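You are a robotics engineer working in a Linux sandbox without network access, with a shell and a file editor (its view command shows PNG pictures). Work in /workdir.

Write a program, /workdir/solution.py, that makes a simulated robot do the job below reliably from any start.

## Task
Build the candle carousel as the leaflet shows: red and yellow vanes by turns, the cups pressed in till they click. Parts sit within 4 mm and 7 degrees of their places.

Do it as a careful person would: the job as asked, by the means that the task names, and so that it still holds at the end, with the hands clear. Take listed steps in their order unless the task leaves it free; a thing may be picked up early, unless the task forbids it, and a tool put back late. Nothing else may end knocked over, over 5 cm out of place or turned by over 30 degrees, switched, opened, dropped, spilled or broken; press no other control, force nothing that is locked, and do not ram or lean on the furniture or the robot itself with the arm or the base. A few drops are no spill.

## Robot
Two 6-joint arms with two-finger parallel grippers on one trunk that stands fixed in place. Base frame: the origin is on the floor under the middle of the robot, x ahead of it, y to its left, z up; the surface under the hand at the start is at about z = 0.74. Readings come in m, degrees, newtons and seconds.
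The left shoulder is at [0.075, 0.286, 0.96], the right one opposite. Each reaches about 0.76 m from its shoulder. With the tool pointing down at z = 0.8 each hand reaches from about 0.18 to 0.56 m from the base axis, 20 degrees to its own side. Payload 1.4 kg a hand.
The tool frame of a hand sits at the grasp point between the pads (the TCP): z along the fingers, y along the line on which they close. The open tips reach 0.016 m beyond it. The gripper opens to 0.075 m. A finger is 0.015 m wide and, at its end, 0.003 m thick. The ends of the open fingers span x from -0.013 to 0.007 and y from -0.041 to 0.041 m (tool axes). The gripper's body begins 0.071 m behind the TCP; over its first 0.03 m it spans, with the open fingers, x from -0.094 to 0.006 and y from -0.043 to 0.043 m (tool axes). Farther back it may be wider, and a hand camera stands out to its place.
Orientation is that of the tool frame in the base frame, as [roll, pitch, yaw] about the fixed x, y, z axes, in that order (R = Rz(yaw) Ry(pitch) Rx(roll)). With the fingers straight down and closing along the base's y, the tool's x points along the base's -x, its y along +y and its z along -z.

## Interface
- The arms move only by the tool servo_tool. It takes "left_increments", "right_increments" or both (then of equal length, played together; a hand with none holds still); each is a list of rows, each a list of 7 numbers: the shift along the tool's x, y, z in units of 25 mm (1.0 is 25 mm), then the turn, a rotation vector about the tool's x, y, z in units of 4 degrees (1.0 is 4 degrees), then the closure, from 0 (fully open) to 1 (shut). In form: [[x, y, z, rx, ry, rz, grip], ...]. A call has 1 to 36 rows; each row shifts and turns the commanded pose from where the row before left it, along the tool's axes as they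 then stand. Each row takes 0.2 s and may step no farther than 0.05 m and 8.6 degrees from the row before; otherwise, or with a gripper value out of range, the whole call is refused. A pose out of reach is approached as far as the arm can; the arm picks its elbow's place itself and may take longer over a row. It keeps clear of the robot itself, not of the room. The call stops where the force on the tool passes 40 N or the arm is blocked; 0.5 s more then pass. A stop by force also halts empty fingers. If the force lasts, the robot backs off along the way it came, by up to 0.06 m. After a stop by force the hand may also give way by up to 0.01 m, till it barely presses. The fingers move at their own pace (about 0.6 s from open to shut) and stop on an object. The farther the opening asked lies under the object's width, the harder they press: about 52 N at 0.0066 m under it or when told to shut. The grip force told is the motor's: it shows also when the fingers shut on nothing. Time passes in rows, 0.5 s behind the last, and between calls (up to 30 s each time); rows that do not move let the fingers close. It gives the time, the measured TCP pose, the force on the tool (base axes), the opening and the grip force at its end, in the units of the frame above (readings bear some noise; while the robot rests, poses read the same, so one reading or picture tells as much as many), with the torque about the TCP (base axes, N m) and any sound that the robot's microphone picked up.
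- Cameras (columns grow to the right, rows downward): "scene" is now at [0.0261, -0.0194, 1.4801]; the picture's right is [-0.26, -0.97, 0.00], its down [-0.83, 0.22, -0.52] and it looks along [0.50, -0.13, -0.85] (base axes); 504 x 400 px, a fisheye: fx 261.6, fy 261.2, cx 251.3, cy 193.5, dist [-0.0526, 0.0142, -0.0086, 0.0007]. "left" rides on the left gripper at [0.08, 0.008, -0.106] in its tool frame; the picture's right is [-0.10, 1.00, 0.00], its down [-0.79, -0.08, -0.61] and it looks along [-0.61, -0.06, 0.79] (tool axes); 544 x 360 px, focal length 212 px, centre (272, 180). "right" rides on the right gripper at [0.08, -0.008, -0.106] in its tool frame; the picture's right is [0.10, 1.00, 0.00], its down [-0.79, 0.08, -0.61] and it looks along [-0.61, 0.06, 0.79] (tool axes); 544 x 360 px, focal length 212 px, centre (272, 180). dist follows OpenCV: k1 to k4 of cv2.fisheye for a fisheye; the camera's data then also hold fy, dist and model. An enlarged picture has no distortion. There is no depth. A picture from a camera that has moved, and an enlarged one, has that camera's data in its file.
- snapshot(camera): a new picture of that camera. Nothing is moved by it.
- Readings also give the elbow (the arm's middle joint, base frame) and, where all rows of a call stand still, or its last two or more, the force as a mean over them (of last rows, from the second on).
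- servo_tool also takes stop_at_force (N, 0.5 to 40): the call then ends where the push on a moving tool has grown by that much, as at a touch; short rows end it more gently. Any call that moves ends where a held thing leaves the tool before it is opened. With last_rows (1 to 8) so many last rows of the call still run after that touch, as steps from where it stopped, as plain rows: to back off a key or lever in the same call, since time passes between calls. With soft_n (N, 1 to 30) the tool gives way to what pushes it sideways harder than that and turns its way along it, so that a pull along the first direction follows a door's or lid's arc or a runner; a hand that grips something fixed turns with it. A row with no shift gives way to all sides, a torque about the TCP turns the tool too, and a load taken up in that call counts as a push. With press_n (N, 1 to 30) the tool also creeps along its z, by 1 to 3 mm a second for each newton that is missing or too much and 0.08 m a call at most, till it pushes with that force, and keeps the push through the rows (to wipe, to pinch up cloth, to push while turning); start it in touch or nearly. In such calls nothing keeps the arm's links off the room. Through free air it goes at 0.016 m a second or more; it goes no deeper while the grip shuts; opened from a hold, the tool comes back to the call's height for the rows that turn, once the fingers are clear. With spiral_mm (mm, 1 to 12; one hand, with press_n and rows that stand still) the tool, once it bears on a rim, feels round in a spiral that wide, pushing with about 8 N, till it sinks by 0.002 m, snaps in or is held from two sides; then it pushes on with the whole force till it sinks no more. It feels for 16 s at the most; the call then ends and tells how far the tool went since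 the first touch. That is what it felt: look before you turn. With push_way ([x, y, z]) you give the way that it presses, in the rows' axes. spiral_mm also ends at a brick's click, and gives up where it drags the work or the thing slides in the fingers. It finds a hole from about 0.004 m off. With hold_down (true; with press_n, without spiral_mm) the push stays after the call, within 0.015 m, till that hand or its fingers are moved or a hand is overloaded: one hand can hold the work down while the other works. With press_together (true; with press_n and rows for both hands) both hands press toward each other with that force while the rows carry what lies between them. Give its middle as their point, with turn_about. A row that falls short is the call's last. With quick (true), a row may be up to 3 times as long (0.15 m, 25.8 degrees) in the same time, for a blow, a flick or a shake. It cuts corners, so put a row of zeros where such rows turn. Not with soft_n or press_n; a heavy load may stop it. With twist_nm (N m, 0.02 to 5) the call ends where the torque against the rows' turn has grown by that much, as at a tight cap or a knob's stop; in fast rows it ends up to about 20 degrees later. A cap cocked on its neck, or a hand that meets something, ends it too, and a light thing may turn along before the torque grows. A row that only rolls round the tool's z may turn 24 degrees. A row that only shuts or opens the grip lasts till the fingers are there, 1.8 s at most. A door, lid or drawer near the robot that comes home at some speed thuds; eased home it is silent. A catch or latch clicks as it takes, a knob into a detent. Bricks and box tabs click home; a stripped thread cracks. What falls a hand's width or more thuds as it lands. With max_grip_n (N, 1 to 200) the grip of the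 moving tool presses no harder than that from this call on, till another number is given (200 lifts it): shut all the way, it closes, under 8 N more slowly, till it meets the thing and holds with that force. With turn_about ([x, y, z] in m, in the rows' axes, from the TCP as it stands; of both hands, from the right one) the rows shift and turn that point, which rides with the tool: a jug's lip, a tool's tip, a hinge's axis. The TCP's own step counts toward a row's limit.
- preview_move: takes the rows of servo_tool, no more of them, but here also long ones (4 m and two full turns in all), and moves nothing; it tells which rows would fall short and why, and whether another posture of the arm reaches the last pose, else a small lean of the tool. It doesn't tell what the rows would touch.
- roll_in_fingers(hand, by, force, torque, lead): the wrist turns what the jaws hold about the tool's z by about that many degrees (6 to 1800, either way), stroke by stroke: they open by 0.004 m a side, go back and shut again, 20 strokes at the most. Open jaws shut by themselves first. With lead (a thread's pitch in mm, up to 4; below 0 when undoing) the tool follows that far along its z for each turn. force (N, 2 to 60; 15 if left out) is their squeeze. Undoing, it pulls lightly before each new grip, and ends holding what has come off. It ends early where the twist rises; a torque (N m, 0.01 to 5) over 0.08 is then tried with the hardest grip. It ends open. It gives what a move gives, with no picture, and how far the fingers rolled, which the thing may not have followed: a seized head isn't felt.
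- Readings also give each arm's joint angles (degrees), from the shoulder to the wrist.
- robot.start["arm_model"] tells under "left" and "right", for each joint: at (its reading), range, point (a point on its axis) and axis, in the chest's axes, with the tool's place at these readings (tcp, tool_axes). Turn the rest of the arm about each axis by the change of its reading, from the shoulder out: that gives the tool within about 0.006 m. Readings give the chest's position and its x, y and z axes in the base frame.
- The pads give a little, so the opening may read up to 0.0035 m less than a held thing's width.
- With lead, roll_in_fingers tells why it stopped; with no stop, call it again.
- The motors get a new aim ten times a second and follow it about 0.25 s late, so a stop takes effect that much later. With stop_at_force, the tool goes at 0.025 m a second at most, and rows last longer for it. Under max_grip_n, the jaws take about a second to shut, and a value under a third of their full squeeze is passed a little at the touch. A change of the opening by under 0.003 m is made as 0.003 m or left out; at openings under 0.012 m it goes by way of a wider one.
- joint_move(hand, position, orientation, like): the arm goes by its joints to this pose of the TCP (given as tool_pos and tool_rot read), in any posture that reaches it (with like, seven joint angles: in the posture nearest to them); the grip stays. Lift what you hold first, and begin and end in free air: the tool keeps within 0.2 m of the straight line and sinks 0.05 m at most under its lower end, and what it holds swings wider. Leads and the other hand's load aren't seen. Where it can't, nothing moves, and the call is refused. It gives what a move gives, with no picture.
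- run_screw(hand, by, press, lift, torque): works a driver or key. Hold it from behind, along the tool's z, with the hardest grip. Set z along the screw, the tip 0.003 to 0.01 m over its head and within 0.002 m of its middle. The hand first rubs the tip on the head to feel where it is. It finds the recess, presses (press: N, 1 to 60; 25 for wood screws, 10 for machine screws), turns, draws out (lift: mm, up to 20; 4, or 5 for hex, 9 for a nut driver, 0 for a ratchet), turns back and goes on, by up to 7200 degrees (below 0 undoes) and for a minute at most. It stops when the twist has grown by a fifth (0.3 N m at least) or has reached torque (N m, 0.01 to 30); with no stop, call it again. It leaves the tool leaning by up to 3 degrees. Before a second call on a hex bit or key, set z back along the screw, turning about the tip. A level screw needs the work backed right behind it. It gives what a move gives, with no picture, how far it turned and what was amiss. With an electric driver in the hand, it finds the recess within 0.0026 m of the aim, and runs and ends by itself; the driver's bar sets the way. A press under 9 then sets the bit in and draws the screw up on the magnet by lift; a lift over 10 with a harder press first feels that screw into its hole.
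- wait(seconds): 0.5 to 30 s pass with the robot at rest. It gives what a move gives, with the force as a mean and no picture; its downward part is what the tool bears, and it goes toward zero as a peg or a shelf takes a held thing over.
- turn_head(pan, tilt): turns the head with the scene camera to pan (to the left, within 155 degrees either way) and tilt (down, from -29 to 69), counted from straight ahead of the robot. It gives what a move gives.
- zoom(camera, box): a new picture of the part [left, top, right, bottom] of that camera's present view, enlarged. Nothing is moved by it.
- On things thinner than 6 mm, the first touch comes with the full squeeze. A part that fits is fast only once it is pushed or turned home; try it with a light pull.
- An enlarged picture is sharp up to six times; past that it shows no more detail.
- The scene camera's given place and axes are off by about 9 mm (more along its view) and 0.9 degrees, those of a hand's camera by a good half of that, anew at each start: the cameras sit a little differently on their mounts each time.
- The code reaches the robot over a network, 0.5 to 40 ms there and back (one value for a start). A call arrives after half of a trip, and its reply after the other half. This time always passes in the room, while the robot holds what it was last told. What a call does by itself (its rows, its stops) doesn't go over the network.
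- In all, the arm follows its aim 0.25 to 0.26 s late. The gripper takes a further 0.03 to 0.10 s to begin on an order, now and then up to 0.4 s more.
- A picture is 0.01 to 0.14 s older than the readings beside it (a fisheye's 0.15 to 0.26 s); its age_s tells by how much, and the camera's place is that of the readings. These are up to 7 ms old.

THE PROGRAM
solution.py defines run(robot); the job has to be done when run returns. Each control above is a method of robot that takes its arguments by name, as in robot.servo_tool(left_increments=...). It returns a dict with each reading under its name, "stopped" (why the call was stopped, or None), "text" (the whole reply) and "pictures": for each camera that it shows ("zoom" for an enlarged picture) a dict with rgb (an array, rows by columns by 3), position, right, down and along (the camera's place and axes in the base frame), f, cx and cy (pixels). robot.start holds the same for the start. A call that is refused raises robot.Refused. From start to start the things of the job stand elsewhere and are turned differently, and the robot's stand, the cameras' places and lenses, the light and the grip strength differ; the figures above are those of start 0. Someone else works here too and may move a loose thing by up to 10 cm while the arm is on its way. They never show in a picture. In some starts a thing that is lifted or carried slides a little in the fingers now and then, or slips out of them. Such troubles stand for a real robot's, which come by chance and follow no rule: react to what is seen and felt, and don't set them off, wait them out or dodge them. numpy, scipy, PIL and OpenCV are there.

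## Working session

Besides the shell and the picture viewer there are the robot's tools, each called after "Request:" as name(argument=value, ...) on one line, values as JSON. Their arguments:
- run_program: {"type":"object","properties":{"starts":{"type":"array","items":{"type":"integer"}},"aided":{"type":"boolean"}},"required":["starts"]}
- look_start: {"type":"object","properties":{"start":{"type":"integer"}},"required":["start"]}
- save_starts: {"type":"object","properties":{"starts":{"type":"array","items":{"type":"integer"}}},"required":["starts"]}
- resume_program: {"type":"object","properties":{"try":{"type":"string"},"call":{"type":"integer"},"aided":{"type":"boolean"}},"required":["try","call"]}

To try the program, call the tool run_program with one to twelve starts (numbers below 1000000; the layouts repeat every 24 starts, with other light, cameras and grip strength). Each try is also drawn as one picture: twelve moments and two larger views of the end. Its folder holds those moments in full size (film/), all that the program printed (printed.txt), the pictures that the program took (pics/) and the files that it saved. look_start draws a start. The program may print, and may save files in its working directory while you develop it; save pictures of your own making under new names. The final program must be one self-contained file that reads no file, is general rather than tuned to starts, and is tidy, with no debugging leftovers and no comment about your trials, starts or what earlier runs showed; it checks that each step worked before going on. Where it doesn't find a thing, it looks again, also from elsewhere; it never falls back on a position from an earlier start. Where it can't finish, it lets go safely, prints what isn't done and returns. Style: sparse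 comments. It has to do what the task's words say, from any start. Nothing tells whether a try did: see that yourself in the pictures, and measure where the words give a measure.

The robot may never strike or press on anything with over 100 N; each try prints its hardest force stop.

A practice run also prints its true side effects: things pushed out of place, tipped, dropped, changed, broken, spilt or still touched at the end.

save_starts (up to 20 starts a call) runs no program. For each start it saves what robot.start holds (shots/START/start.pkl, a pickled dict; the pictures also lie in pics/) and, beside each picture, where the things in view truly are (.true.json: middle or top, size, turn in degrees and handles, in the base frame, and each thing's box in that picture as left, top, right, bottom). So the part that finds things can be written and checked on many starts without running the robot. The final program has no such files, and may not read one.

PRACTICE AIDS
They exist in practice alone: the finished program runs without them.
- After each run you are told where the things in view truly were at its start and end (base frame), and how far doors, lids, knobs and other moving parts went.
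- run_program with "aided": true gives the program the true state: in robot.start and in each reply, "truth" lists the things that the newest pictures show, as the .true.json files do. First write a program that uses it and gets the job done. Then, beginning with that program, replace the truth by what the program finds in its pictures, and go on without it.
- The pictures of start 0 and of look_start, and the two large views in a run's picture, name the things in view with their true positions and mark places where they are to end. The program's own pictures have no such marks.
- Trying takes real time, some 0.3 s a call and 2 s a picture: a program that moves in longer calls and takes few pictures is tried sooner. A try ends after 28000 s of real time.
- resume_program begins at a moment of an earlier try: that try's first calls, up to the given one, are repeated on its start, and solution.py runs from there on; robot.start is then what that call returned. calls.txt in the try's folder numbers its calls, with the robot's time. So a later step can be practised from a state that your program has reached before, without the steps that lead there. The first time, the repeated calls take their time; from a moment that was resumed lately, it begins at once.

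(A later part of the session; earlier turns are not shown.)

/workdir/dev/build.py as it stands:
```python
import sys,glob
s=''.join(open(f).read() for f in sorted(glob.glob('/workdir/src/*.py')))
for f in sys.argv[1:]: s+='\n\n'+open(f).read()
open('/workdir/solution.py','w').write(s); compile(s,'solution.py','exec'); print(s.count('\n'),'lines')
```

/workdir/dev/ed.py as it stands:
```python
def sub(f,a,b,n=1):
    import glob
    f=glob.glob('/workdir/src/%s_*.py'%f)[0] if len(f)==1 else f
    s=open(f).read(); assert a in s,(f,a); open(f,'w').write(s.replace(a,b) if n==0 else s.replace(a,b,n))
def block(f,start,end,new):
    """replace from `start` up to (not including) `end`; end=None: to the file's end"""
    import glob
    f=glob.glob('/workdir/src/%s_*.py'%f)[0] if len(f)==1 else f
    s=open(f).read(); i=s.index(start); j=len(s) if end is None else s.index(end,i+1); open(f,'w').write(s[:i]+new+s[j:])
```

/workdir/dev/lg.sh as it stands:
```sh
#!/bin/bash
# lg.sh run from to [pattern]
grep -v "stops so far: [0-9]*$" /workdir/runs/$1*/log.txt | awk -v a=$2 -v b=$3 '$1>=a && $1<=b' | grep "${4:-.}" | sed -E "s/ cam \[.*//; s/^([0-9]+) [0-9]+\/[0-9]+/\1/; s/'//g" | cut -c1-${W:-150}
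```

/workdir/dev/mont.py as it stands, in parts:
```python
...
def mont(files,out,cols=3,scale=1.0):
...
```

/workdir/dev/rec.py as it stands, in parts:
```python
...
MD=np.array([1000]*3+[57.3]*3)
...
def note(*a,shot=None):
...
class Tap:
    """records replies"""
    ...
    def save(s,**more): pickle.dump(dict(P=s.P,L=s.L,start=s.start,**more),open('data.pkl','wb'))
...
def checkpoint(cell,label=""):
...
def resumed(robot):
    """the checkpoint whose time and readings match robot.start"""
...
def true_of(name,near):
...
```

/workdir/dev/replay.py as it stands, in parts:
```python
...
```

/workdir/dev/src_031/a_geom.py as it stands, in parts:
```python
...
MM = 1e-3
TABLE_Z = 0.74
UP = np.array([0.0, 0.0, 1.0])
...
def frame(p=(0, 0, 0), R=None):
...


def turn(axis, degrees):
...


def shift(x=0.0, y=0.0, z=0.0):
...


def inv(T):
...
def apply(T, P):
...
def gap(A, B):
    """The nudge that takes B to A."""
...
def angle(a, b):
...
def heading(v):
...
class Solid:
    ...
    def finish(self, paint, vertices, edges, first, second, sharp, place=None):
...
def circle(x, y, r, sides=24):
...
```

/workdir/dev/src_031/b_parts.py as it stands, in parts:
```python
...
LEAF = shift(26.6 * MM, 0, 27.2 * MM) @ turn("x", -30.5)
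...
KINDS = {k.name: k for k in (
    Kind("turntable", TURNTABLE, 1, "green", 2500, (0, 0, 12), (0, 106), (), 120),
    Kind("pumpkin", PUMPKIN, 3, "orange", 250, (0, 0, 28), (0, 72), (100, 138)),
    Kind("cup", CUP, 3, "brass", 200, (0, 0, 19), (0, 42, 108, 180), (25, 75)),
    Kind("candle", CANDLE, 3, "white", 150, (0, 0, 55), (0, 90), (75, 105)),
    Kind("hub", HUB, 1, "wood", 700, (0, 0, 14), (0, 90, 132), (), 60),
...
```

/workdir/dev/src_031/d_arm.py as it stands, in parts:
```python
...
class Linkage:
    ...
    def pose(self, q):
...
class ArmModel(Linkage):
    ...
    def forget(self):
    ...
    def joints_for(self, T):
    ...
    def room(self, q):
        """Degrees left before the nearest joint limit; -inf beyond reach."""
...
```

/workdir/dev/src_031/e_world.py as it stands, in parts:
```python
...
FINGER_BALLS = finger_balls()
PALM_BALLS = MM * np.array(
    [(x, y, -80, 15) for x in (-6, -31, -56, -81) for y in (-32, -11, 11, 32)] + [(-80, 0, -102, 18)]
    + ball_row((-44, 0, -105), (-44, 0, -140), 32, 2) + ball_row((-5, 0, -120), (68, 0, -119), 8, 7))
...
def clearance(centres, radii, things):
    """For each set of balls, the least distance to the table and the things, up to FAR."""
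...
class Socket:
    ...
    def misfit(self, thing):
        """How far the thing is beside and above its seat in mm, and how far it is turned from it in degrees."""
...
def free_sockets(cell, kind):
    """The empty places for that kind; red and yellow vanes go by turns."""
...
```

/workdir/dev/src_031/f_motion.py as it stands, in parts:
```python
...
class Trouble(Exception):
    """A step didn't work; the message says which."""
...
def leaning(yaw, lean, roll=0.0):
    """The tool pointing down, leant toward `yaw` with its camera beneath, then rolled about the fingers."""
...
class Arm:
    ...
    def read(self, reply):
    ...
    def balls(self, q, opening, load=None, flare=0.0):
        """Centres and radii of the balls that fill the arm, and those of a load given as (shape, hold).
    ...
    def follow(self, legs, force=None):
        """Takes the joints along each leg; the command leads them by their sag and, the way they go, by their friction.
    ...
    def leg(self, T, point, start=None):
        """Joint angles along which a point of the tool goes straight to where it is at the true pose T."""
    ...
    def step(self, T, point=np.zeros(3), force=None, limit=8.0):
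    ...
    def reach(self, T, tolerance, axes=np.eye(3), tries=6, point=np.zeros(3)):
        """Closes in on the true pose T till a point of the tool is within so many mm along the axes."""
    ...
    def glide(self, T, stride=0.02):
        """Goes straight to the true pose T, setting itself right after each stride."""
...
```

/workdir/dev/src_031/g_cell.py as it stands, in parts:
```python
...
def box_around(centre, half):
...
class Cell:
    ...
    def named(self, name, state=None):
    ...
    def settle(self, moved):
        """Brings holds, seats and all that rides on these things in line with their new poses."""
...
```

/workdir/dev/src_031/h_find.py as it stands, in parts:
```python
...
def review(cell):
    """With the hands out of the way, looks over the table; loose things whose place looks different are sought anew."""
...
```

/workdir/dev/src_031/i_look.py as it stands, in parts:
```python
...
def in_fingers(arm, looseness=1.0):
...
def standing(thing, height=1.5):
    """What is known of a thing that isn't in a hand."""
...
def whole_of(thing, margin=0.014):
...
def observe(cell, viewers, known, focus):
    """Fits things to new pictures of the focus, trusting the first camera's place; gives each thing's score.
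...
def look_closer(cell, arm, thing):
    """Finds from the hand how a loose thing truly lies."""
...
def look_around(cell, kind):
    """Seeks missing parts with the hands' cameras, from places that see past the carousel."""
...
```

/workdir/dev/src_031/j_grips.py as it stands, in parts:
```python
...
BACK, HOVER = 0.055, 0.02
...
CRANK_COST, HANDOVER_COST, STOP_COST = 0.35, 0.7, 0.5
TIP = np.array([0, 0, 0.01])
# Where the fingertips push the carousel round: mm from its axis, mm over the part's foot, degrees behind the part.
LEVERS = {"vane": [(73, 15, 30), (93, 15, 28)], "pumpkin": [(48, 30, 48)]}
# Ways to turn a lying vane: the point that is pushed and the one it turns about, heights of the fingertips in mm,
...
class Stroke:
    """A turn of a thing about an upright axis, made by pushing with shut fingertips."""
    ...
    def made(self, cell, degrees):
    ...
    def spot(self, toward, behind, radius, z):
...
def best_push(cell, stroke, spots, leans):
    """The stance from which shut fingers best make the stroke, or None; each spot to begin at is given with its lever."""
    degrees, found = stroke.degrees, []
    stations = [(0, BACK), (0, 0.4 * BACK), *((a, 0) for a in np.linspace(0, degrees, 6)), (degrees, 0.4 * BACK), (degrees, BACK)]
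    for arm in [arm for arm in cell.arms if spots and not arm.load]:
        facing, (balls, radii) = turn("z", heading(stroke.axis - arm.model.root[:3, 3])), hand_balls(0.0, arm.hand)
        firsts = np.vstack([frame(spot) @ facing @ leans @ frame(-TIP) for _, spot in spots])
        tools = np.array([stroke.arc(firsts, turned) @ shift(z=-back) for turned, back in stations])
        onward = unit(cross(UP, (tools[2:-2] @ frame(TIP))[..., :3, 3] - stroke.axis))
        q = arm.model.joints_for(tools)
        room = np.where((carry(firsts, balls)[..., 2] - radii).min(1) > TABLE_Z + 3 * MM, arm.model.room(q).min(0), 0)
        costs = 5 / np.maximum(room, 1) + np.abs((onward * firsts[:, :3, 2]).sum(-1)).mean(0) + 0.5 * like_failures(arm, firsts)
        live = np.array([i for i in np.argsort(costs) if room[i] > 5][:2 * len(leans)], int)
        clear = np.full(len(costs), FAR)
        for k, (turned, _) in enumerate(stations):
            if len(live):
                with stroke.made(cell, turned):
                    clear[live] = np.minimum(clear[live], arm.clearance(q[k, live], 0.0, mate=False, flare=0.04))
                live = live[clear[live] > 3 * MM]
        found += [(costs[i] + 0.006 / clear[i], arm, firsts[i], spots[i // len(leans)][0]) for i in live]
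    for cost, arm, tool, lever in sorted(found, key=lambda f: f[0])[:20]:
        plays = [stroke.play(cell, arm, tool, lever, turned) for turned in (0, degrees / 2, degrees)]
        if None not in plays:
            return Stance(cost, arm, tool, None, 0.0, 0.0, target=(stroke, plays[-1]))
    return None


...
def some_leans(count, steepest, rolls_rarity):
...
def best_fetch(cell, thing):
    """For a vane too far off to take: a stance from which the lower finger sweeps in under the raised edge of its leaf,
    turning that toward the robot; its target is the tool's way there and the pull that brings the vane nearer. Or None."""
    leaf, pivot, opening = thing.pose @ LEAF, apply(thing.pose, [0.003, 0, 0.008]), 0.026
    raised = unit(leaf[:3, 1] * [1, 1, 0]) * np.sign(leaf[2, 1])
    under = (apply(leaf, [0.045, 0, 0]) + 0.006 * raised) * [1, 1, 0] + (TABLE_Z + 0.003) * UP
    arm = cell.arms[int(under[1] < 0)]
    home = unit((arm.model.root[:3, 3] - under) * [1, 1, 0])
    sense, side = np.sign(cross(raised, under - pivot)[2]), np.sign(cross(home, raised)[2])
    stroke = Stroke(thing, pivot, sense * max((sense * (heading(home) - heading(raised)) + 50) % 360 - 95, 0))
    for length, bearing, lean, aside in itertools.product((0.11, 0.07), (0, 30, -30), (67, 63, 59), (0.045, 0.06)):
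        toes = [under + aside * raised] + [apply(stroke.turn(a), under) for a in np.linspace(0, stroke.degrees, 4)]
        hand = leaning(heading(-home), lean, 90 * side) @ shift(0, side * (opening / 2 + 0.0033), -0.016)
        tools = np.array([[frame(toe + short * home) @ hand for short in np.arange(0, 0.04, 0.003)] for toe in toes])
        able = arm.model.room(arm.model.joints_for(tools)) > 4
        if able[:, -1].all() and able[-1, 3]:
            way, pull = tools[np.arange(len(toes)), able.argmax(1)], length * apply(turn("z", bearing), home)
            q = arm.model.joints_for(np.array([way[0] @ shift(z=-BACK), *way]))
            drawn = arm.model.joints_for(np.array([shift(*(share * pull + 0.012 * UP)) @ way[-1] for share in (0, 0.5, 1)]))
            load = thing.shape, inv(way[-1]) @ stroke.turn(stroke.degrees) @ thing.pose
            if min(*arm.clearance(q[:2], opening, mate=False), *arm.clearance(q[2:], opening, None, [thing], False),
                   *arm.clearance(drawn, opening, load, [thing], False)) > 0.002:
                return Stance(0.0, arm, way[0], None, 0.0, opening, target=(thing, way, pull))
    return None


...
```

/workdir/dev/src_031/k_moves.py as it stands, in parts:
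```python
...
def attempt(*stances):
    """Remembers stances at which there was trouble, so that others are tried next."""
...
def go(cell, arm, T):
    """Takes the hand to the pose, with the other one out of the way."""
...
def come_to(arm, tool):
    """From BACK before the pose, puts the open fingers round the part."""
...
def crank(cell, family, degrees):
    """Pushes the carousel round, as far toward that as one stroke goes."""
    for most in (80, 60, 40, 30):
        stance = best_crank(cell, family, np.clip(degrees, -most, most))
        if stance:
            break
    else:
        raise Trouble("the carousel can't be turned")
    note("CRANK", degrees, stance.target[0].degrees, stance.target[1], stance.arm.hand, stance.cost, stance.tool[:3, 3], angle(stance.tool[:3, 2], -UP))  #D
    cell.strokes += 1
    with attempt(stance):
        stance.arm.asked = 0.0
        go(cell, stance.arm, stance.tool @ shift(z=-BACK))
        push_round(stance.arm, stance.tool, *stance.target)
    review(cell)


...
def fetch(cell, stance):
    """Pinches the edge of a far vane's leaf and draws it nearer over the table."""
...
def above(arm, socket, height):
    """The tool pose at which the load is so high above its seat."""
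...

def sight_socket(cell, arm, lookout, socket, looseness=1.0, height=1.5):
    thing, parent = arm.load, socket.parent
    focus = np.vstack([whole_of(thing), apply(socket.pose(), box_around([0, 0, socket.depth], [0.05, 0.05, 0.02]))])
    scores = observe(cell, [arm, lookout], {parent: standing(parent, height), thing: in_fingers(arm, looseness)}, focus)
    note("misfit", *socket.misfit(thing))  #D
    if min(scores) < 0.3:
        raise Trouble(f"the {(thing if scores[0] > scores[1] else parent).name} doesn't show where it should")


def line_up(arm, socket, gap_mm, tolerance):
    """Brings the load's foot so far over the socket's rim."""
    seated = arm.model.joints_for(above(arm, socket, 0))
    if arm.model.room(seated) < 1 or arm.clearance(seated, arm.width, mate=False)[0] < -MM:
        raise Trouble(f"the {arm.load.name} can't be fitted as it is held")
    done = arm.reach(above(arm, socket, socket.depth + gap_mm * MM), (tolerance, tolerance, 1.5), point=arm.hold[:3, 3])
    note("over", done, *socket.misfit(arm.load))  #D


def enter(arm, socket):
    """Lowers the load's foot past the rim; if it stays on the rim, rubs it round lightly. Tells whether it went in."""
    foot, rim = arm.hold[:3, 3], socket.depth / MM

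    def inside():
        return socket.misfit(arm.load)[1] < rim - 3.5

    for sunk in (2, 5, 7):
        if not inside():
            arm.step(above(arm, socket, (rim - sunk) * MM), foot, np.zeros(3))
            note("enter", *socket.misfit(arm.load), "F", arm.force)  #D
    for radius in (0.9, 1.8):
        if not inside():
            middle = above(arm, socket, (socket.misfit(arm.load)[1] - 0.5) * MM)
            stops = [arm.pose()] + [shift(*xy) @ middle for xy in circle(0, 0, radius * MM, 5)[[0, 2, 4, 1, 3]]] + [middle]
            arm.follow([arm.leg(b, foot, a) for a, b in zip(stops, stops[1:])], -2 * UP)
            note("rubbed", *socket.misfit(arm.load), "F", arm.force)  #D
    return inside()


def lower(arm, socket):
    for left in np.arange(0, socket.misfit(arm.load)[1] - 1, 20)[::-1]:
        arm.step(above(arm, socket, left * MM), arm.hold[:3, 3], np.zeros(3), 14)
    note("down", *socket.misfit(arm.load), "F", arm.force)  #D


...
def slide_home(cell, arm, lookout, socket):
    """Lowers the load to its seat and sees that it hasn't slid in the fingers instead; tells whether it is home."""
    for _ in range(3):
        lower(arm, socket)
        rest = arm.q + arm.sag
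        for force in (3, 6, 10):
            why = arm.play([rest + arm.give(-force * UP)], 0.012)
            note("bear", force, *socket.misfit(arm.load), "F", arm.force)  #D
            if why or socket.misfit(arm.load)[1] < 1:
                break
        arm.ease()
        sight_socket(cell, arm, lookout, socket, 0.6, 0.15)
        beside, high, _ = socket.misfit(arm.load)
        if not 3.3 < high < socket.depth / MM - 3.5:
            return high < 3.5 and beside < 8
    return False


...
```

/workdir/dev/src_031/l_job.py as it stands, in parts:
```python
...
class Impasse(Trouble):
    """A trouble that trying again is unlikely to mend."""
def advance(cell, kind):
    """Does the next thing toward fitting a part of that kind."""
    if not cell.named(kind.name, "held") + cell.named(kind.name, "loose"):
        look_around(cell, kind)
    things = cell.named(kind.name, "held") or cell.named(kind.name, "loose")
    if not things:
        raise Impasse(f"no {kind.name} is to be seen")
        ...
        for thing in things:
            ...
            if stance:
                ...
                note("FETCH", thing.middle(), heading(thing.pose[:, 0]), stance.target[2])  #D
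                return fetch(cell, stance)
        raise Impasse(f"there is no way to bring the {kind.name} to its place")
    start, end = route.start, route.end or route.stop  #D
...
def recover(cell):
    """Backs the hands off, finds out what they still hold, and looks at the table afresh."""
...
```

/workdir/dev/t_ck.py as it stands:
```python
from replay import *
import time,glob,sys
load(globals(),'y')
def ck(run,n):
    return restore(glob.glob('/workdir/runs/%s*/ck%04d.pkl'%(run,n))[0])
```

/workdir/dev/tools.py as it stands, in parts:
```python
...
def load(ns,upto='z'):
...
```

```bash
cd /workdir; W=210 dev/lg.sh 031_start32 830 935 | grep -v "drawn\|doubtful" | head -90
```

```text
830 CHECKPOINT 830 
830 ROUTE yellow vane 0.76 held right 0.00 [17.4 0.2 34.6]  right 0.76 0 lean 65.94 40.87
833 over True 0.91 26.94 0.45
837 observe [hub, yellow vane] [0.69 0.63] 0 0 [0.99 0.68 0.74 0.62] [1.0 247.0 179.0 138.0] [-0.9 -1.8 -0.9 0.7 0.2 -0.4] [-0.1 -1.7 0.8 -0.5 -1.5 -0.5]
837 misfit 0.30 29.09 2.35
838 over True 0.98 21.55 0.40
840 observe [hub, yellow vane] [0.60 0.65] 0 0 [0.00 0.69 0.65 0.64] [0.0 242.0 186.0 141.0] [-0.07 0.02 -0.26 0.33 0.13 -0.10] [0.12 0.25 0.22 0.15 -0.16 0.05]
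840 misfit 0.85 22.09 0.76
846 over False 0.75 17.65 0.68
847 enter 2.96 17.83 1.60 F [1.3 0.3 4.1]
848 enter 2.39 17.88 1.01 F [-2.3 -2.1 1.8]
849 enter 2.96 17.72 1.55 F [-0.5 -1.3 5.9]
850 rubbed 1.07 17.29 0.26 F [-0.6 -0.5 2.5]
851 rubbed 0.80 17.14 0.20 F [-1.3 -1.1 2.8]
858 over False 1.41 21.90 0.32
860 observe [hub, yellow vane] [0.61 0.64] 0 0 [0.00 0.68 0.66 0.65] [0.0 244.0 192.0 143.0] [0.1 0.8 -0.3 0.2 -0.1 -1.1] [0.01 -0.18 -0.25 -0.06 0.05 -0.02]
860 misfit 1.44 22.06 1.27
866 over False 2.13 18.43 0.92
867 enter 2.47 17.57 1.03 F [-0.2 -0.5 4.8]
868 enter 4.23 17.65 1.50 F [-0.7 -1.1 6.9]
869 enter 4.20 17.46 1.74 F [-1.4 -2.2 5.6]
870 rubbed 1.52 17.40 0.39 F [-1.5 -1.5 2.5]
871 rubbed 1.98 17.36 0.34 F [-0.4 -1.6 3.9]
879 over False 1.38 19.07 0.49
881 observe [hub, yellow vane] [0.62 0.64] 0 0 [0.72 0.68 0.67 0.63] [6.0 244.0 171.0 142.0] [-0.1 -0.9 -0.2 0.1 0.1 1.0] [0.01 -0.04 -0.02 -0.16 -0.10 -0.00]
881 misfit 2.08 19.19 1.04
887 over False 2.06 16.69 0.80
888 enter 0.31 12.21 0.19 F [-0.60 0.70 0.70]
889 enter 0.27 11.18 0.40 F [0.60 0.10 0.80]
890 enter 0.95 8.82 0.68 F [1.3 1.5 2.4]
891 down 1.76 4.22 1.51 F [0.6 0.7 1.3]
892 bear 3 0.63 2.62 1.27 F [-1.2 -1.2 3.0]
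893 bear 6 0.23 1.85 1.26 F [2.2 0.8 7.4]
894 bear 10 2.23 0.58 1.07 F [0.4 0.3 11.0]
897 observe [hub, yellow vane] [0.56 0.64] 0 0 [0.31 0.69 0.66 0.64] [29.0 238.0 167.0 122.0] [0.2 -0.4 0.0 0.8 -0.4 3.1] [0.17 0.46 0.49 0.65 -0.94 0.18]
897 misfit 2.92 3.61 2.99
898 down 1.64 3.39 1.02 F [-3.2 -0.3 0.6]
899 bear 3 1.02 2.78 0.97 F [-0.9 -1.1 3.2]
900 bear 6 1.29 2.09 1.08 F [0.9 0.1 6.4]
901 bear 10 2.35 0.73 0.79 F [-0.8 0.1 9.9]
904 observe [hub, yellow vane] [0.55 0.63] 0 0 [0.34 0.67 0.64 0.61] [34.0 238.0 175.0 119.0] [-0.6 0.9 0.1 0.8 -0.2 2.3] [0.33 0.42 0.03 0.67 -0.56 -0.05]
904 misfit 2.33 3.59 1.98
905 down 1.20 3.29 0.72 F [-2.7 0.3 0.2]
906 bear 3 0.81 3.04 0.77 F [0.9 1.0 5.2]
907 bear 6 1.19 1.96 0.50 F [0.4 0.4 6.3]
908 bear 10 2.92 0.79 0.27 F [0.1 0.4 9.5]
911 observe [hub, yellow vane] [0.54 0.63] 0 0 [0.38 0.68 0.62 0.62] [37.0 238.0 173.0 120.0] [-0.59 -0.81 0.15 0.04 -0.35 0.96] [0.28 0.14 0.35 0.41 -0.24 -0.09]
911 misfit 2.12 3.32 1.09
913 over True 0.36 20.60 0.84
915 observe [hub, yellow vane] [0.54 0.64] 0 0 [0.67 0.70 0.58 0.61] [14.0 235.0 190.0 161.0] [0.4 1.8 0.8 -0.7 0.3 -0.4] [-0.11 0.05 0.14 0.22 0.11 -0.04]
915 misfit 1.92 19.72 1.46
921 over False 1.43 15.04 0.77
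922 enter 1.09 11.04 1.00 F [1.00 -0.10 0.30]
923 enter 0.93 8.92 0.53 F [-1.4 -0.7 -0.2]
924 down 2.12 3.16 0.90 F [0.9 -0.5 2.2]
925 bear 3 1.86 2.30 0.81 F [-0.5 0.9 3.1]
926 bear 6 2.52 1.69 0.92 F [-0.3 -0.4 5.8]
927 bear 10 3.28 0.17 1.03 F [-1.2 -0.7 8.6]
930 observe [hub, yellow vane] [0.57 0.66] 0 0 [0.46 0.71 0.64 0.65] [34.0 233.0 167.0 113.0] [-0.24 -0.84 0.13 0.28 -0.04 0.15] [-0.19 0.29 0.00 0.19 -0.24 0.15]
930 misfit 1.83 3.05 1.17
```

```bash
cd /workdir/dev; cat > e_tmp.py <<'E'
from ed import *
sub('j',"""        able = arm.model.room(arm.model.joints_for(tools)) > 4
""","""        q = arm.model.joints_for(tools)
        able = (arm.model.room(q) > 4) & (q[..., 2] > STEADY_ELBOW)
""")
sub('j',"""TIP = np.array([0, 0, 0.01])
""","""TIP = np.array([0, 0, 0.01])
STEADY_ELBOW = -52
""")
block('k','def sight_socket(','def lower(','''def sight_socket(cell, arm, lookout, socket, looseness=1.0, height=1.5):
    """Finds the load and its socket anew; a socket that the load has lifted since the last look belongs where it stood."""
    thing, parent, stood = arm.load, socket.parent, socket.parent.pose
    focus = np.vstack([whole_of(thing), apply(socket.pose(), box_around([0, 0, socket.depth], [0.05, 0.05, 0.02]))])
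    scores = observe(cell, [arm, lookout], {parent: standing(parent, height), thing: in_fingers(arm, looseness)}, focus)
    if looseness < 1 and parent.pose[2, 3] > stood[2, 3] + 0.004:
        note("LIFTED", gap(parent.pose, stood) * MD)  #D
        parent.pose = stood
        cell.settle([parent])
    note("misfit", *socket.misfit(thing))  #D
    if min(scores) < 0.3:
        raise Trouble(f"the {(thing if scores[0] > scores[1] else parent).name} doesn't show where it should")


def line_up(arm, socket, gap_mm, tolerance):
    """Brings the load's foot so far over the socket's rim; a foot that has dipped in already isn't drawn out again."""
    seated = arm.model.joints_for(above(arm, socket, 0))
    if arm.model.room(seated) < 1 or arm.clearance(seated, arm.width, mate=False)[0] < -MM:
        raise Trouble(f"the {arm.load.name} can't be fitted as it is held")
    for _ in range(6):
        beside, high, _ = socket.misfit(arm.load)
        if (high < socket.depth / MM - 2.5 and beside < 5) or arm.reach(
                above(arm, socket, socket.depth + gap_mm * MM), (tolerance, tolerance, 1.5), tries=1, point=arm.hold[:3, 3]):
            break
    note("over", _, *socket.misfit(arm.load))  #D


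def enter(arm, socket):
    """Lowers the load's foot past the rim; if it stays on the rim, rubs it round lightly. Tells whether it went in."""
    foot, rim = arm.hold[:3, 3], socket.depth / MM

    def inside():
        return socket.misfit(arm.load)[1] < rim - 3.5

    for sunk in (2, 5, 7):
        if not inside() and socket.misfit(arm.load)[1] > rim - sunk:
            arm.step(above(arm, socket, (rim - sunk) * MM), foot, np.zeros(3))
            note("enter", *socket.misfit(arm.load), "F", arm.force)  #D
    for radius in (0.9, 1.8):
        if not inside():
            middle = above(arm, socket, (socket.misfit(arm.load)[1] - 0.5) * MM)
            stops = [arm.pose()] + [shift(*xy) @ middle for xy in circle(0, 0, radius * MM, 5)[[0, 2, 4, 1, 3]]] + [middle]
            arm.follow([arm.leg(b, foot, a) for a, b in zip(stops, stops[1:])], -2 * UP)
            note("rubbed", *socket.misfit(arm.load), "F", arm.force)  #D
    return inside()


''')
sub('k',"""            return high < 3.5 and beside < 8
    return False
""","""            return high < 3.5 and beside < 8
    return high < 4.5
""")
sub('l',"""    if not cell.named(kind.name, "held") + cell.named(kind.name, "loose"):
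        look_around(cell, kind)
""","""    if not cell.named(kind.name, "held"):
        if not free_sockets(cell, kind):
            raise Impasse(f"there is no place for the {kind.name}")
        if not cell.named(kind.name, "loose"):
            look_around(cell, kind)
""")
sub('l',"""                return fetch(cell, stance)
""","""                with attempt(stance):
                    return fetch(cell, stance)
""")
E
python3 e_tmp.py; cat > t_fetch.py <<'E'
from t_ck import *
c=ck('031_start67',1069)
t=c.named('yellow vane','loose')[0]; print(t.middle(),heading(t.pose[:,0]),t.pose[:3,:3])
s=best_fetch(c,t); a=s.arm
print(s.target[2],angle(s.tool[:3,2],-UP))
for T in s.target[1]: print(T[:3,3]*1000,a.model.joints_for(T),apply(inv(t.pose@LEAF),apply(T,[[0,.0163,.016],[0,-.0163,.016]]))*1000)
E
OMP_NUM_THREADS=1 python3 t_fetch.py
```

```text
[ 0.8 -0.3  0.7] -142.0261997914581 [[-0.8  0.4 -0.5]
 [-0.6 -0.7  0.5]
 [-0.2  0.7  0.7]]
[-0.1  0.0  0.0] 67.00000000004866
[ 798.6 -396.7  764.3] [ -11.3   89.2  -51.8 -110.0    7.3  -94.1] [[ 48.7  49.4  14.6]
 [ 63.2  35.2 -11.0]]
[ 793.1 -362.0  764.3] [  -8.0   84.1  -40.9 -116.0    4.2  -95.4] [[31.9 18.8 18.0]
 [46.4  4.5 -7.5]]
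[ 782.4 -328.9  764.3] [  -4.8   79.6  -30.8 -121.6    1.3  -96.7] [[ 20.2 -13.7  22.7]
 [ 34.7 -27.9  -2.8]]
[ 788.7 -294.7  764.3] [  -1.2   80.6  -33.1 -120.3   -2.0  -98.0] [[ -5.4 -37.2  23.1]
 [  9.0 -51.4  -2.5]]
[ 810.7 -267.7  764.3] [   1.5   88.3  -50.1 -110.9   -4.5  -99.1] [[-38.9 -46.1  18.9]
 [-24.5 -60.3  -6.6]]
```

```bash
cd /workdir; ls runs/031_start67/ck1069.pkl; echo "031_start67:1069" > dev/resume.txt; cat > dev/x_fetch.py <<'E'
SKIP=()
def run(robot):
    robot=Tap(robot); c=resumed(robot); kind=KINDS['yellow vane']
    try:
        for i in range(int(open('/workdir/dev/steps.txt').read())):
            if len(c.named(kind.name,'set'))==3: break
            try: checkpoint(c); advance(c,kind)
            except Trouble as e: note('TROUBLE',e); recover(c)
            note('VANE',true_of('yellow vane',np.array([.8,-.34,.75])))
        finish(c)
    finally: robot.save()
E
echo 2 > dev/steps.txt; python3 dev/build.py dev/rec.py dev/x_fetch.py
```

```text
runs/031_start67/ck1069.pkl
3030 lines
```

Request:
resume_program(try="031_start67", call=1069, aided=true)

```text
start 67: the program ran to its end; ended at 1725 s after 42 calls; force stops 0; side effects: none; picture: runs/035_start67/film.png
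truly, at the start (base frame, m): carousel base middle [0.541, -0.013, 0.789], turned -31.0 degrees; carousel turntable middle [0.372, -0.475, 0.836], turned 166.0 degrees; peg pumpkin middle [0.497, -0.528, 0.765], turned 36.0 degrees; slim candle middle [0.472, 0.371, 0.787], turned -89.0 degrees; peg pumpkin middle [0.325, -0.157, 0.765], turned 112.0 degrees; slim candle middle [0.474, 0.296, 0.787], turned -89.0 degrees; peg pumpkin middle [0.369, -0.363, 0.765], turned 66.0 degrees; slim candle middle [0.475, 0.221, 0.787], turned -89.0 degrees; fan hub middle [0.362, -0.233, 0.764], turned 8.0 degrees; red leaf vane middle [0.589, 0.452, 0.747], turned 3.0 degrees; yellow leaf vane middle [0.582, 0.223, 0.767], turned 2.0 degrees; red leaf vane middle [0.58, 0.298, 0.767], turned 2.0 degrees; yellow leaf vane middle [0.619, -0.225, 0.766], turned 0.0 degrees; red leaf vane middle [0.619, -0.3, 0.766], turned 0.0 degrees; yellow leaf vane middle [0.813, -0.343, 0.747], turned -141.0 degrees; candle cup middle [0.355, 0.396, 0.757], turned 77.0 degrees
truly, at the end (base frame, m): carousel base middle [0.541, -0.013, 0.789], turned -31.0 degrees; carousel turntable middle [0.541, -0.013, 0.862], turned -144.0 degrees; peg pumpkin middle [0.5, -0.018, 0.793], turned 83.0 degrees; slim candle middle [0.492, -0.096, 0.808], turned -101.0 degrees; peg pumpkin middle [0.557, 0.025, 0.793], turned 144.0 degrees; slim candle middle [0.637, -0.014, 0.808], turned 167.0 degrees; peg pumpkin middle [0.565, -0.046, 0.793], turned 118.0 degrees; slim candle middle [0.493, 0.071, 0.808], turned -100.0 degrees; fan hub middle [0.541, -0.013, 0.965], turned 160.0 degrees; red leaf vane middle [0.598, 0.034, 0.963], turned 40.0 degrees; yellow leaf vane middle [0.484, -0.06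, 0.963], turned -140.0 degrees; red leaf vane middle [0.553, -0.086, 0.963], turned -80.0 degrees; yellow leaf vane middle [0.61, -0.039, 0.963], turned -20.0 degrees; red leaf vane middle [0.472, 0.013, 0.963], turned 160.0 degrees; yellow leaf vane middle [0.851, -0.256, 0.747], turned 119.0 degrees; candle cup middle [0.492, -0.096, 0.766], turned 93.0 degrees
```

```bash
cd /workdir; ls runs | tail -2; W=220 dev/lg.sh 035 0 5000
```

```text
034_start19
035_start67
1070 CHECKPOINT 1070 
1070 slew? [0.85 -0.32 0.76] -50.00 None 5 5
1070 slew? [0.85 -0.32 0.76] -80.00 None 5 5
1070 slew? [0.85 -0.32 0.76] -110.00 None 5 5
1070 slew? [0.85 -0.32 0.76] -140.00 None 5 5
1070 slew? [0.79 -0.37 0.75] -50.00 2.91 5 5.00
1070 slew? [0.79 -0.37 0.75] -80.00 2.77 5 5.00
1070 slew? [0.79 -0.37 0.75] -110.00 3.06 5 5.00
1070 slew? [0.79 -0.37 0.75] -140.00 None 5 5
1070 slew? [0.85 -0.32 0.76] 50.00 None 5 5
1070 slew? [0.85 -0.32 0.76] 80.00 None 5 5
1070 slew? [0.85 -0.32 0.76] 110.00 None 5 5
1070 slew? [0.85 -0.32 0.76] 140.00 None 5 5
1070 FETCH [0.82 -0.35 0.75] -142.03 [-0.11 0.01 0.00]
1072 closer yellow vane 0.80 [-8.2 -12.7 -3.1 0.6 1.1 1.2]
1082 at grasp [1.3 0.8 4.0 -0.1 0.0 0.1]
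1085 swept [1.6 2.2 2.8 0.2 -0.2 0.9] [2.1 -1.2 -0.6] ([0.817, -0.319, 0.747], 43, -155.0, [0.706, 0.787])
1089 swept [1.4 -1.8 2.6 0.2 -0.8 0.2] [1.6 -0.6 -1.5] ([0.818, -0.298, 0.747], 46, -175.0, [0.708, 0.786])
1092 swept [-0.3 -2.4 -3.1 0.3 -0.2 -0.3] [-2.2 -0.3 0.7] ([0.823, -0.284, 0.753], 71, 174.0, [0.722, 0.784])
1095 swept [0.7 -1.4 -0.6 0.3 -0.4 -0.5] [-3.8 0.2 1.8] ([0.828, -0.27, 0.753], 71, 155.0, [0.722, 0.784])
1096 pinched 0.00
1100 TROUBLE the fingers missed the yellow vane
1105 carousel [0.77 0.65 0.68 0.65 0.00 0.70 0.69 0.62 0.78 0.52 0.66 0.61 0.84 0.74 0.86 0.85 0.84] [0.54 -0.02] [-0.8, -174.2, 159.4]
1105 seated? yellow vane 0.09 189
1106 VANE ([0.851, -0.256, 0.747], 42, 119.0, [0.706, 0.787])
1107 CHECKPOINT 1107 
1107 slew? [0.88 -0.30 0.76] -50.00 None 5 5
1107 slew? [0.88 -0.30 0.76] -80.00 None 5 5
1107 slew? [0.88 -0.30 0.76] -110.00 None 5 5
1107 slew? [0.88 -0.30 0.76] -140.00 None 5 5
1107 slew? [0.84 -0.23 0.75] -50.00 None 5 5
1107 slew? [0.84 -0.23 0.75] -80.00 None 5 5
1107 slew? [0.84 -0.23 0.75] -110.00 None 5 5
1107 slew? [0.84 -0.23 0.75] -140.00 None 5 5
1107 slew? [0.88 -0.30 0.76] 50.00 None 5 5
1107 slew? [0.88 -0.30 0.76] 80.00 None 5 5
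1107 slew? [0.88 -0.30 0.76] 110.00 None 5 5
1107 slew? [0.88 -0.30 0.76] 140.00 None 5 5
1107 TROUBLE there is no way to bring the yellow vane to its place
1111 carousel [0.77 0.65 0.68 0.65 0.00 0.70 0.69 0.60 0.78 0.52 0.67 0.61 0.84 0.74 0.85 0.85 0.83] [0.54 -0.02] [-0.8, -174.2, 159.4]
1111 VANE ([0.851, -0.256, 0.747], 42, 119.0, [0.706, 0.787])
```

```bash
cd /workdir; ls runs/035_start67/film; cat dev/mont.py; python3 - <<'E'
import sys; sys.path.insert(0,'/workdir/dev')
from mont import mont
mont(['/workdir/runs/035_start67/o1072_0.jpg'],'/tmp/m.png',1,1.5)
E
```

```text
00_0s.png
01_52s.png
02_104s.png
03_153s.png
04_252s.png
05_398s.png
06_612s.png
07_816s.png
08_1008s.png
09_1182s.png
10_1458s.png
11_1725s.png
import sys
from PIL import Image, ImageDraw
def mont(files,out,cols=3,scale=1.0):
    ims=[Image.open(f).convert('RGB') for f in files]
    ims=[i.resize((int(i.width*scale),int(i.height*scale)),Image.LANCZOS) for i in ims]
    w=max(i.width for i in ims);h=max(i.height for i in ims)
    rows=(len(ims)+cols-1)//cols
    M=Image.new('RGB',(w*cols,h*rows))
    for k,(i,f) in enumerate(zip(ims,files)):
        ImageDraw.Draw(i).text((2,2),f.split('/')[-1][:-4],fill=(0,255,255))
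        M.paste(i,((k%cols)*w,(k//cols)*h))
    M.save(out)
if __name__=='__main__':
    mont(sys.argv[3:],'/tmp/m.png',int(sys.argv[1]),float(sys.argv[2]))
def montd(items,out='/tmp/m.png',cols=3,scale=1.0):
    ims=[Image.fromarray(a) for n,a in items]
    ims=[i.resize((int(i.width*scale),int(i.height*scale)),Image.LANCZOS) for i in ims]
    w=max(i.width for i in ims);h=max(i.height for i in ims)
    rows=(len(ims)+cols-1)//cols
    M=Image.new('RGB',(w*cols,h*rows))
    for k,(i,(n,a)) in enumerate(zip(ims,items)):
        ImageDraw.Draw(i).text((2,2),str(n),fill=(0,255,255))
        M.paste(i,((k%cols)*w,(k//cols)*h))
    M.save(out)
```

View /tmp/m.png

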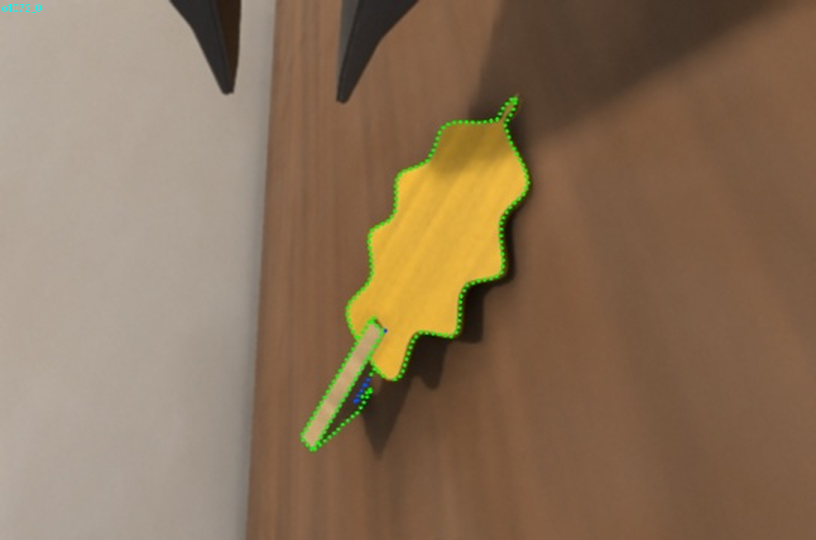

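```bash
cd /workdir/dev; cat > t_fetch.py <<'E'
from t_ck import *
c=ck('031_start67',1069)
thing=c.named('yellow vane','loose')[0]
thing.pose=shift(-.004,.004)@thing.pose
print(thing.middle(),heading(thing.pose[:,0]),thing.pose[:3,:3].round(2))
leaf=thing.pose@LEAF
np.set_printoptions(precision=1)
for p in [(85,0),(66,17.7),(66,-17.7),(45,24),(45,-24),(26,22),(26,-22),(5,14),(5,-14)]: print(p,apply(leaf,np.array([*p,0])*MM)*1000)
for xx in (85,92):
 for lat in (0,30,45):
  for deg in (60,80):
    end,pivot=apply(thing.pose,np.array([(xx,0,27),(3,-lat*.68,8+lat*.73)])*MM)
    stroke=Stroke(thing,pivot,-deg*np.sign(thing.pose[2,1]),None)
    spots=[(thing,stroke.spot(end,behind,np.hypot(*(end-pivot)[:2]),TABLE_Z+h*MM)) for behind in (14,22,30,38) for h in (10,14)]
    s=best_push(c,stroke,spots,some_leans(700,68,1))
    with stroke.made(c,stroke.degrees): print(xx,lat,deg,'pivot',pivot*1000,'->',thing.middle()*1000,heading(thing.pose[:,0]),end=' ')
    if s: print('cost %.2f'%s.cost,'play',s.target[1],'lean %.0f'%angle(s.tool[:3,2],-UP),s.arm.model.joints_for(s.tool),apply(inv(leaf),apply(s.tool,TIP))*1000)
    else: print(None)
E
OMP_NUM_THREADS=1 python3 t_fetch.py
```

```text
[ 0.8 -0.3  0.7] -142.0261997914581 [[-0.8  0.4 -0.5]
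 [-0.6 -0.7  0.5]
 [-0.2  0.7  0.7]]
(85, 0) [ 762.9 -378.1  742.6]
(66, 17.7) [ 787.8 -380.7  749.5]
(66, -17.7) [ 767.5 -352.6  742.3]
(45, 24) [ 807.7 -372.9  754.5]
(45, -24) [ 780.2 -334.8  744.7]
(26, 22) [ 821.3 -359.8  757.4]
(26, -22) [ 796.1 -324.9  748.4]
(5, 14) [ 833.0 -340.8  759.4]
(5, -14) [ 817.0 -318.5  753.7]
85 0 60 pivot [ 857.1 -321.0  747.5] -> [ 812.9 -294.4  747.5] 157.97380020854192 cost 2.45 play -14.0 lean 65 [  -3.7   90.2  -56.6 -102.5  -22.5  -96.3] [52.5 43.7 -3.3]
85 0 80 pivot [ 857.1 -321.0  747.5] -> [ 824.7 -280.9  747.5] 137.9738002085419 cost 2.33 play -13.0 lean 65 [  -3.7   90.2  -56.6 -102.5  -22.5  -96.3] [52.5 43.7 -3.3]
85 30 60 pivot [ 838.4 -297.8  749.9] -> [ 783.5 -299.0  747.5] 157.97380020854192 None
85 30 80 pivot [ 838.4 -297.8  749.9] -> [ 786.4 -280.1  747.5] 137.9738002085419 None
85 45 60 pivot [ 829.1 -286.1  751.1] -> [ 768.7 -301.2  747.5] 157.97380020854192 None
85 45 80 pivot [ 829.1 -286.1  751.1] -> [ 767.2 -279.7  747.5] 137.9738002085419 None
92 0 60 pivot [ 857.1 -321.0  747.5] -> [ 812.9 -294.4  747.5] 157.97380020854192 cost 1.76 play -7.0 lean 58 [ -4.1  84.7 -50.7 -97.2   5.4  79.6] [62.3 35.6  0.2]
92 0 80 pivot [ 857.1 -321.0  747.5] -> [ 824.7 -280.9  747.5] 137.9738002085419 cost 1.73 play -7.0 lean 66 [ -11.3   87.7  -50.9 -108.7    9.4  -74.8] [62.3 35.6  0.2]
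92 30 60 pivot [ 838.4 -297.8  749.9] -> [ 783.5 -299.0  747.5] 157.97380020854192 None
92 30 80 pivot [ 838.4 -297.8  749.9] -> [ 786.4 -280.1  747.5] 137.9738002085419 None
92 45 60 pivot [ 829.1 -286.1  751.1] -> [ 768.7 -301.2  747.5] 157.97380020854192 None
92 45 80 pivot [ 829.1 -286.1  751.1] -> [ 767.2 -279.7  747.5] 137.9738002085419 None
```

```bash
cd /workdir/dev; cat > x_trail.py <<'E'
SKIP=()
def run(robot):
    robot=Tap(robot); c=resumed(robot); a=c.arms[1]; thing=c.named('yellow vane','loose')[0]
    exec(open('/workdir/dev/par.txt').read(),globals())
    tr=lambda:true_of('yellow vane',np.array([.8,-.34,.75]))
    def tool(P): return frame([P[0],P[1],TABLE_Z+H*MM])@leaning(heading(P-a.model.root[:3,3]),LEAN,ROLL)@frame(-TIP)
    try:
        a.asked=.03
        go(c,a,shift(z=.01)@tool(apply(thing.pose@LEAF,np.array([X0,36,0])*MM))@shift(z=-BACK))
        look_closer(c,a,thing); a.asked=0
        leaf=thing.pose@LEAF; P0,P1=apply(leaf,np.array([[X0,36,0],[X0,22,0]])*MM)
        pivot=apply(thing.pose,np.array((3,-LAT*.68,8+LAT*.73))*MM); st=Stroke(thing,pivot,-DEG)
        note('q',a.model.joints_for(tool(P0)),a.clearance(a.model.joints_for(tool(P0)),0.0))
        come_to(a,tool(P0)); note('T',tr())
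        a.step(tool(P1)); note('T',tr(),gap(tool(P1),a.pose())*MD)
        for k in np.linspace(0,1,7)[1:]:
            T=tool(apply(st.turn(k*st.degrees),P1)); a.step(T); note('T',tr(),apply(a.pose(),TIP)*1000,gap(T,a.pose())*MD,a.force)
        a.glide(a.pose()@shift(z=-BACK)); note('END',tr()); c.forget(thing); review(c); checkpoint(c)
    except Trouble as e: note('TROUBLE',e)
    finally: robot.save()
E
echo "H=9;LEAN=66;ROLL=-75;X0=52;LAT=40;DEG=75" > par.txt; cd ..; python3 dev/build.py dev/rec.py dev/x_trail.py
```

```text
3039 lines
```

Request:
resume_program(try="031_start67", call=1069, aided=true)

```text
start 67: the program ran to its end; ended at 1682 s after 14 calls; force stops 0; side effects: cr vane5 is still touched; picture: runs/036_start67/film.png
truly, at the start (base frame, m): carousel base middle [0.541, -0.013, 0.789], turned -31.0 degrees; carousel turntable middle [0.372, -0.475, 0.836], turned 166.0 degrees; peg pumpkin middle [0.497, -0.528, 0.765], turned 36.0 degrees; slim candle middle [0.472, 0.371, 0.787], turned -89.0 degrees; peg pumpkin middle [0.325, -0.157, 0.765], turned 112.0 degrees; slim candle middle [0.474, 0.296, 0.787], turned -89.0 degrees; peg pumpkin middle [0.369, -0.363, 0.765], turned 66.0 degrees; slim candle middle [0.475, 0.221, 0.787], turned -89.0 degrees; fan hub middle [0.362, -0.233, 0.764], turned 8.0 degrees; red leaf vane middle [0.589, 0.452, 0.747], turned 3.0 degrees; yellow leaf vane middle [0.582, 0.223, 0.767], turned 2.0 degrees; red leaf vane middle [0.58, 0.298, 0.767], turned 2.0 degrees; yellow leaf vane middle [0.619, -0.225, 0.766], turned 0.0 degrees; red leaf vane middle [0.619, -0.3, 0.766], turned 0.0 degrees; yellow leaf vane middle [0.813, -0.343, 0.747], turned -141.0 degrees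; candle cup middle [0.355, 0.396, 0.757], turned 77.0 degrees
truly, at the end (base frame, m): carousel base middle [0.541, -0.013, 0.789], turned -31.0 degrees; carousel turntable middle [0.541, -0.013, 0.862], turned -144.0 degrees; peg pumpkin middle [0.5, -0.018, 0.793], turned 83.0 degrees; slim candle middle [0.492, -0.096, 0.808], turned -101.0 degrees; peg pumpkin middle [0.565, -0.046, 0.793], turned 118.0 degrees; slim candle middle [0.493, 0.071, 0.808], turned -100.0 degrees; fan hub middle [0.541, -0.013, 0.965], turned 160.0 degrees; red leaf vane middle [0.598, 0.034, 0.963], turned 40.0 degrees; yellow leaf vane middle [0.484, -0.06, 0.963], turned -140.0 degrees; red leaf vane middle [0.553, -0.086, 0.963], turned -80.0 degrees; yellow leaf vane middle [0.61, -0.039, 0.963], turned -20.0 degrees; red leaf vane middle [0.472, 0.013, 0.963], turned 160.0 degrees; yellow leaf vane middle [0.808, -0.334, 0.747], turned -144.0 degrees; candle cup middle [0.492, -0.096, 0.766], turned 93.0 degrees; candle cup middle [0.493, 0.07, 0.766], turned -99.0 degrees; pumpkin rack middle [0.543, -0.3, 0.751], turned -91.0 degrees
```

```bash
cd /workdir; W=220 dev/lg.sh 036 0 5000
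```

```text
1071 closer yellow vane 0.78 [-3.7 -16.1 -0.7 -0.1 -0.1 0.2]
1071 q [-3.1 92.7 -60.2 -103.6 -3.4 66.3] [-0.00]
1083 TROUBLE the right hand was stopped (it met something)
```

```bash
cd /workdir/dev; OMP_NUM_THREADS=1 python3 t_calls.py 036 1072 1083 right 2>&1 | cut -c1-200; cat > t_fetch2.py <<'E'
from t_ck import *
c=ck('031_start67',1069); a=c.arms[1]
np.set_printoptions(precision=1)
thing=c.named('yellow vane','loose')[0]
for H in (6,9,12):
 for roll in (-110,-100,-90,-75,-60,-45,45,60,75,90,100,110):
  best=None
  for lean in range(40,80):
    P=np.array([.8,-.385,TABLE_Z+H*MM]); 
    T=np.array([frame(P+[dx,0,0])@leaning(-8,lean,roll)@frame(-TIP) for dx in np.arange(-.08,.04,.001)])
    q=a.model.joints_for(T); ok=np.nonzero((a.model.room(q)>3)&(q[:,2]>-53))[0]
    if not len(ok): continue
    i=ok[-1]; cen,r=a.balls(q[i],0.0); low=(cen[:,2]-r)-TABLE_Z
    body=np.r_[low[:-len(PALM_BALLS)-1-2*len(FINGER_BALLS)],low[-len(PALM_BALLS)-1:]].min()
    if body>.005 and low.min()>0.0005: best=(lean,round(apply(T[i],TIP)[0]*1000),round(low.min()*1000,1),round(body*1000,1))
  print(H,roll,best)
E
OMP_NUM_THREADS=1 python3 t_fetch2.py
```

```text
1072 servo 7 cmd [  6.6 -21.0 -20.5  -0.1   0.5  -1.0] did [  9.8 -16.6 -15.4  -0.4  -0.7  -0.5] pos [ 761.5 -385.1  799.3] F [-3.3, -0.1, 1.9] q [  -2.9   74.8  -26.8 -120.5   -3.3   66.4]  
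1073 servo 4 cmd [-2.6 -0.1 -0.9  0.2  0.3 -0.6] did [-2.5 -0.3 -5.6  0.0  0.9 -0.2] pos [ 759.0 -385.4  793.7] F [0.8, 0.0, 1.5] q [  -2.9   74.9  -26.5 -120.1   -3.4   66.4]  
1074 servo 4 cmd [-0.8  0.2  0.8 -0.2 -0.8  0.8] did [-1.8 -0.2 -3.0  0.0 -0.3  0.1] pos [ 757.2 -385.6  790.7] F [1.0, 0.3, 0.4] q [  -2.9   75.1  -25.6 -121.4   -3.3   66.4]  
1075 servo 5 cmd [ 13.4  -0.7 -12.2   0.1   0.7   0.0] did [13.3 -1.2 -4.6 -0.1 -0.5 -0.1] pos [ 770.5 -386.8  786.1] F [-2.7, 0.2, 1.8] q [  -2.9   79.3  -33.2 -118.4   -3.4   66.4]  
1076 servo 4 cmd [13.0 -3.4 -7.1  0.2  1.0 -0.5] did [13.9 -2.4 -5.8  0.4  1.1 -0.2] pos [ 784.4 -389.2  780.3] F [-2.6, 0.9, 1.8] q [  -3.1   84.4  -44.2 -111.6   -3.3   66.1]  
1077 servo 4 cmd [14.5 -1.6 -6.1  0.0  0.1  0.3] did [25.8 -2.6 29.4 -0.5 -5.5 -0.1] pos [ 810.2 -391.8  809.7] F [-2.2, 0.4, 2.9] q [  -3.2   92.3  -62.8 -106.4   -3.3   66.3]  
1078 servo 8 cmd [-1.7  1.5 -6.6 -0.1  1.0 -0.3] did [-13.3   1.2 -43.5  -0.4   4.8   0.1] pos [ 796.9 -390.6  766.2] F [-2.9, 0.1, 1.7] q [  -3.1   93.6  -59.3 -106.4   -3.5   67.0]  
1079 servo 3 cmd [ 2.7  1.0 15.4  0.7  0.2  0.1] did [-2.4  0.6  2.6  0.7  3.1 -0.1] pos [ 794.5 -390.0  768.8] F [-3.1, 0.3, 0.8] q [  -3.1   91.8  -59.3 -101.5   -3.4   66.4]  
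1080 servo 3 cmd [ 1.3 -0.5 -3.6 -0.1 -1.4 -0.1] did [-1.4 -0.3 -2.2 -0.0 -0.4 -0.0] pos [ 793.1 -390.3  766.6] F [-15.6, 0.7, 6.2] q [  -3.1   91.3  -57.4 -103.3   -3.4   66.4]  
1081 servo 1 cmd [-4.8  1.7 -3.2 -0.2  1.9  0.0] did [ -5.2   0.1 -20.3   0.0   2.4  -0.0] pos [ 787.9 -390.2  746.3] F [3.9, 1.0, -0.6] q [  -3.1   93.6  -59.4 -101.1   -3.5   66.5]  
1082 servo 1 cmd [ -5.8  -0.0 -20.1   0.0   2.4  -0.0] did [ 5.8  0.6 19.2 -0.1 -1.9  0.0] pos [ 793.7 -389.6  765.5] F [-4.2, 0.1, 2.5] q [  -3.0   92.1  -59.2 -101.8   -3.6   66.5]  
1083 servo 1 cmd [ 4.7 -0.4 19.4 -0.1 -1.9 -0.1] did [ 0.6 -1.2  1.9  0.0  0.2 -0.0] pos [ 794.3 -390.8  767.4] F [-1.1, 0.3, 0.9] q [  -3.1   92.2  -60.0 -100.9   -3.5   66.5]  
6 -110 None
6 -100 None
6 -90 (61, 801, np.float64(1.0), np.float64(6.6))
6 -75 None
6 -60 None
6 -45 None
6 45 None
6 60 None
6 75 None
6 90 (61, 804, np.float64(1.0), np.float64(6.6))
6 100 None
6 110 None
9 -110 (51, 791, np.float64(2.1), np.float64(5.7))
9 -100 (56, 797, np.float64(2.9), np.float64(6.5))
9 -90 (63, 805, np.float64(4.1), np.float64(6.3))
9 -75 (65, 804, np.float64(3.0), np.float64(5.4))
9 -60 (67, 805, np.float64(2.1), np.float64(6.4))
9 -45 (60, 791, np.float64(0.9), np.float64(5.8))
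9 45 (56, 783, np.float64(0.8), np.float64(6.1))
9 60 (62, 800, np.float64(1.8), np.float64(6.2))
9 75 (65, 807, np.float64(3.0), np.float64(5.4))
9 90 (63, 807, np.float64(4.1), np.float64(6.3))
9 100 (56, 800, np.float64(2.9), np.float64(6.5))
9 110 (51, 743, np.float64(2.1), np.float64(5.8))
12 -110 (53, 795, np.float64(5.0), np.float64(5.0))
12 -100 (58, 801, np.float64(6.0), np.float64(6.0))
12 -90 (65, 807, np.float64(6.0), np.float64(6.0))
12 -75 (67, 807, np.float64(5.1), np.float64(5.1))
12 -60 (69, 808, np.float64(5.2), np.float64(5.3))
12 -45 (61, 794, np.float64(4.0), np.float64(6.3))
12 45 (57, 786, np.float64(3.8), np.float64(6.6))
12 60 (63, 802, np.float64(4.9), np.float64(6.8))
12 75 (67, 810, np.float64(5.1), np.float64(5.1))
12 90 (65, 810, np.float64(6.0), np.float64(6.0))
12 100 (58, 804, np.float64(6.0), np.float64(6.0))
12 110 (53, 736, np.float64(5.1), np.float64(5.1))
```

```bash
cd /workdir/dev; sed -i 's/np.array(\[\[X0,36,0\],\[X0,22,0\]\])/np.array([[X0+8,33,0],[X0,22,0]])/; s/np.array(\[X0,36,0\])/np.array([X0+8,33,0])/' x_trail.py; echo "H=10;LEAN=65;ROLL=75;X0=57;LAT=35;DEG=75" > par.txt; cd ..; python3 dev/build.py dev/rec.py dev/x_trail.py
```

```text
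3039 lines
```

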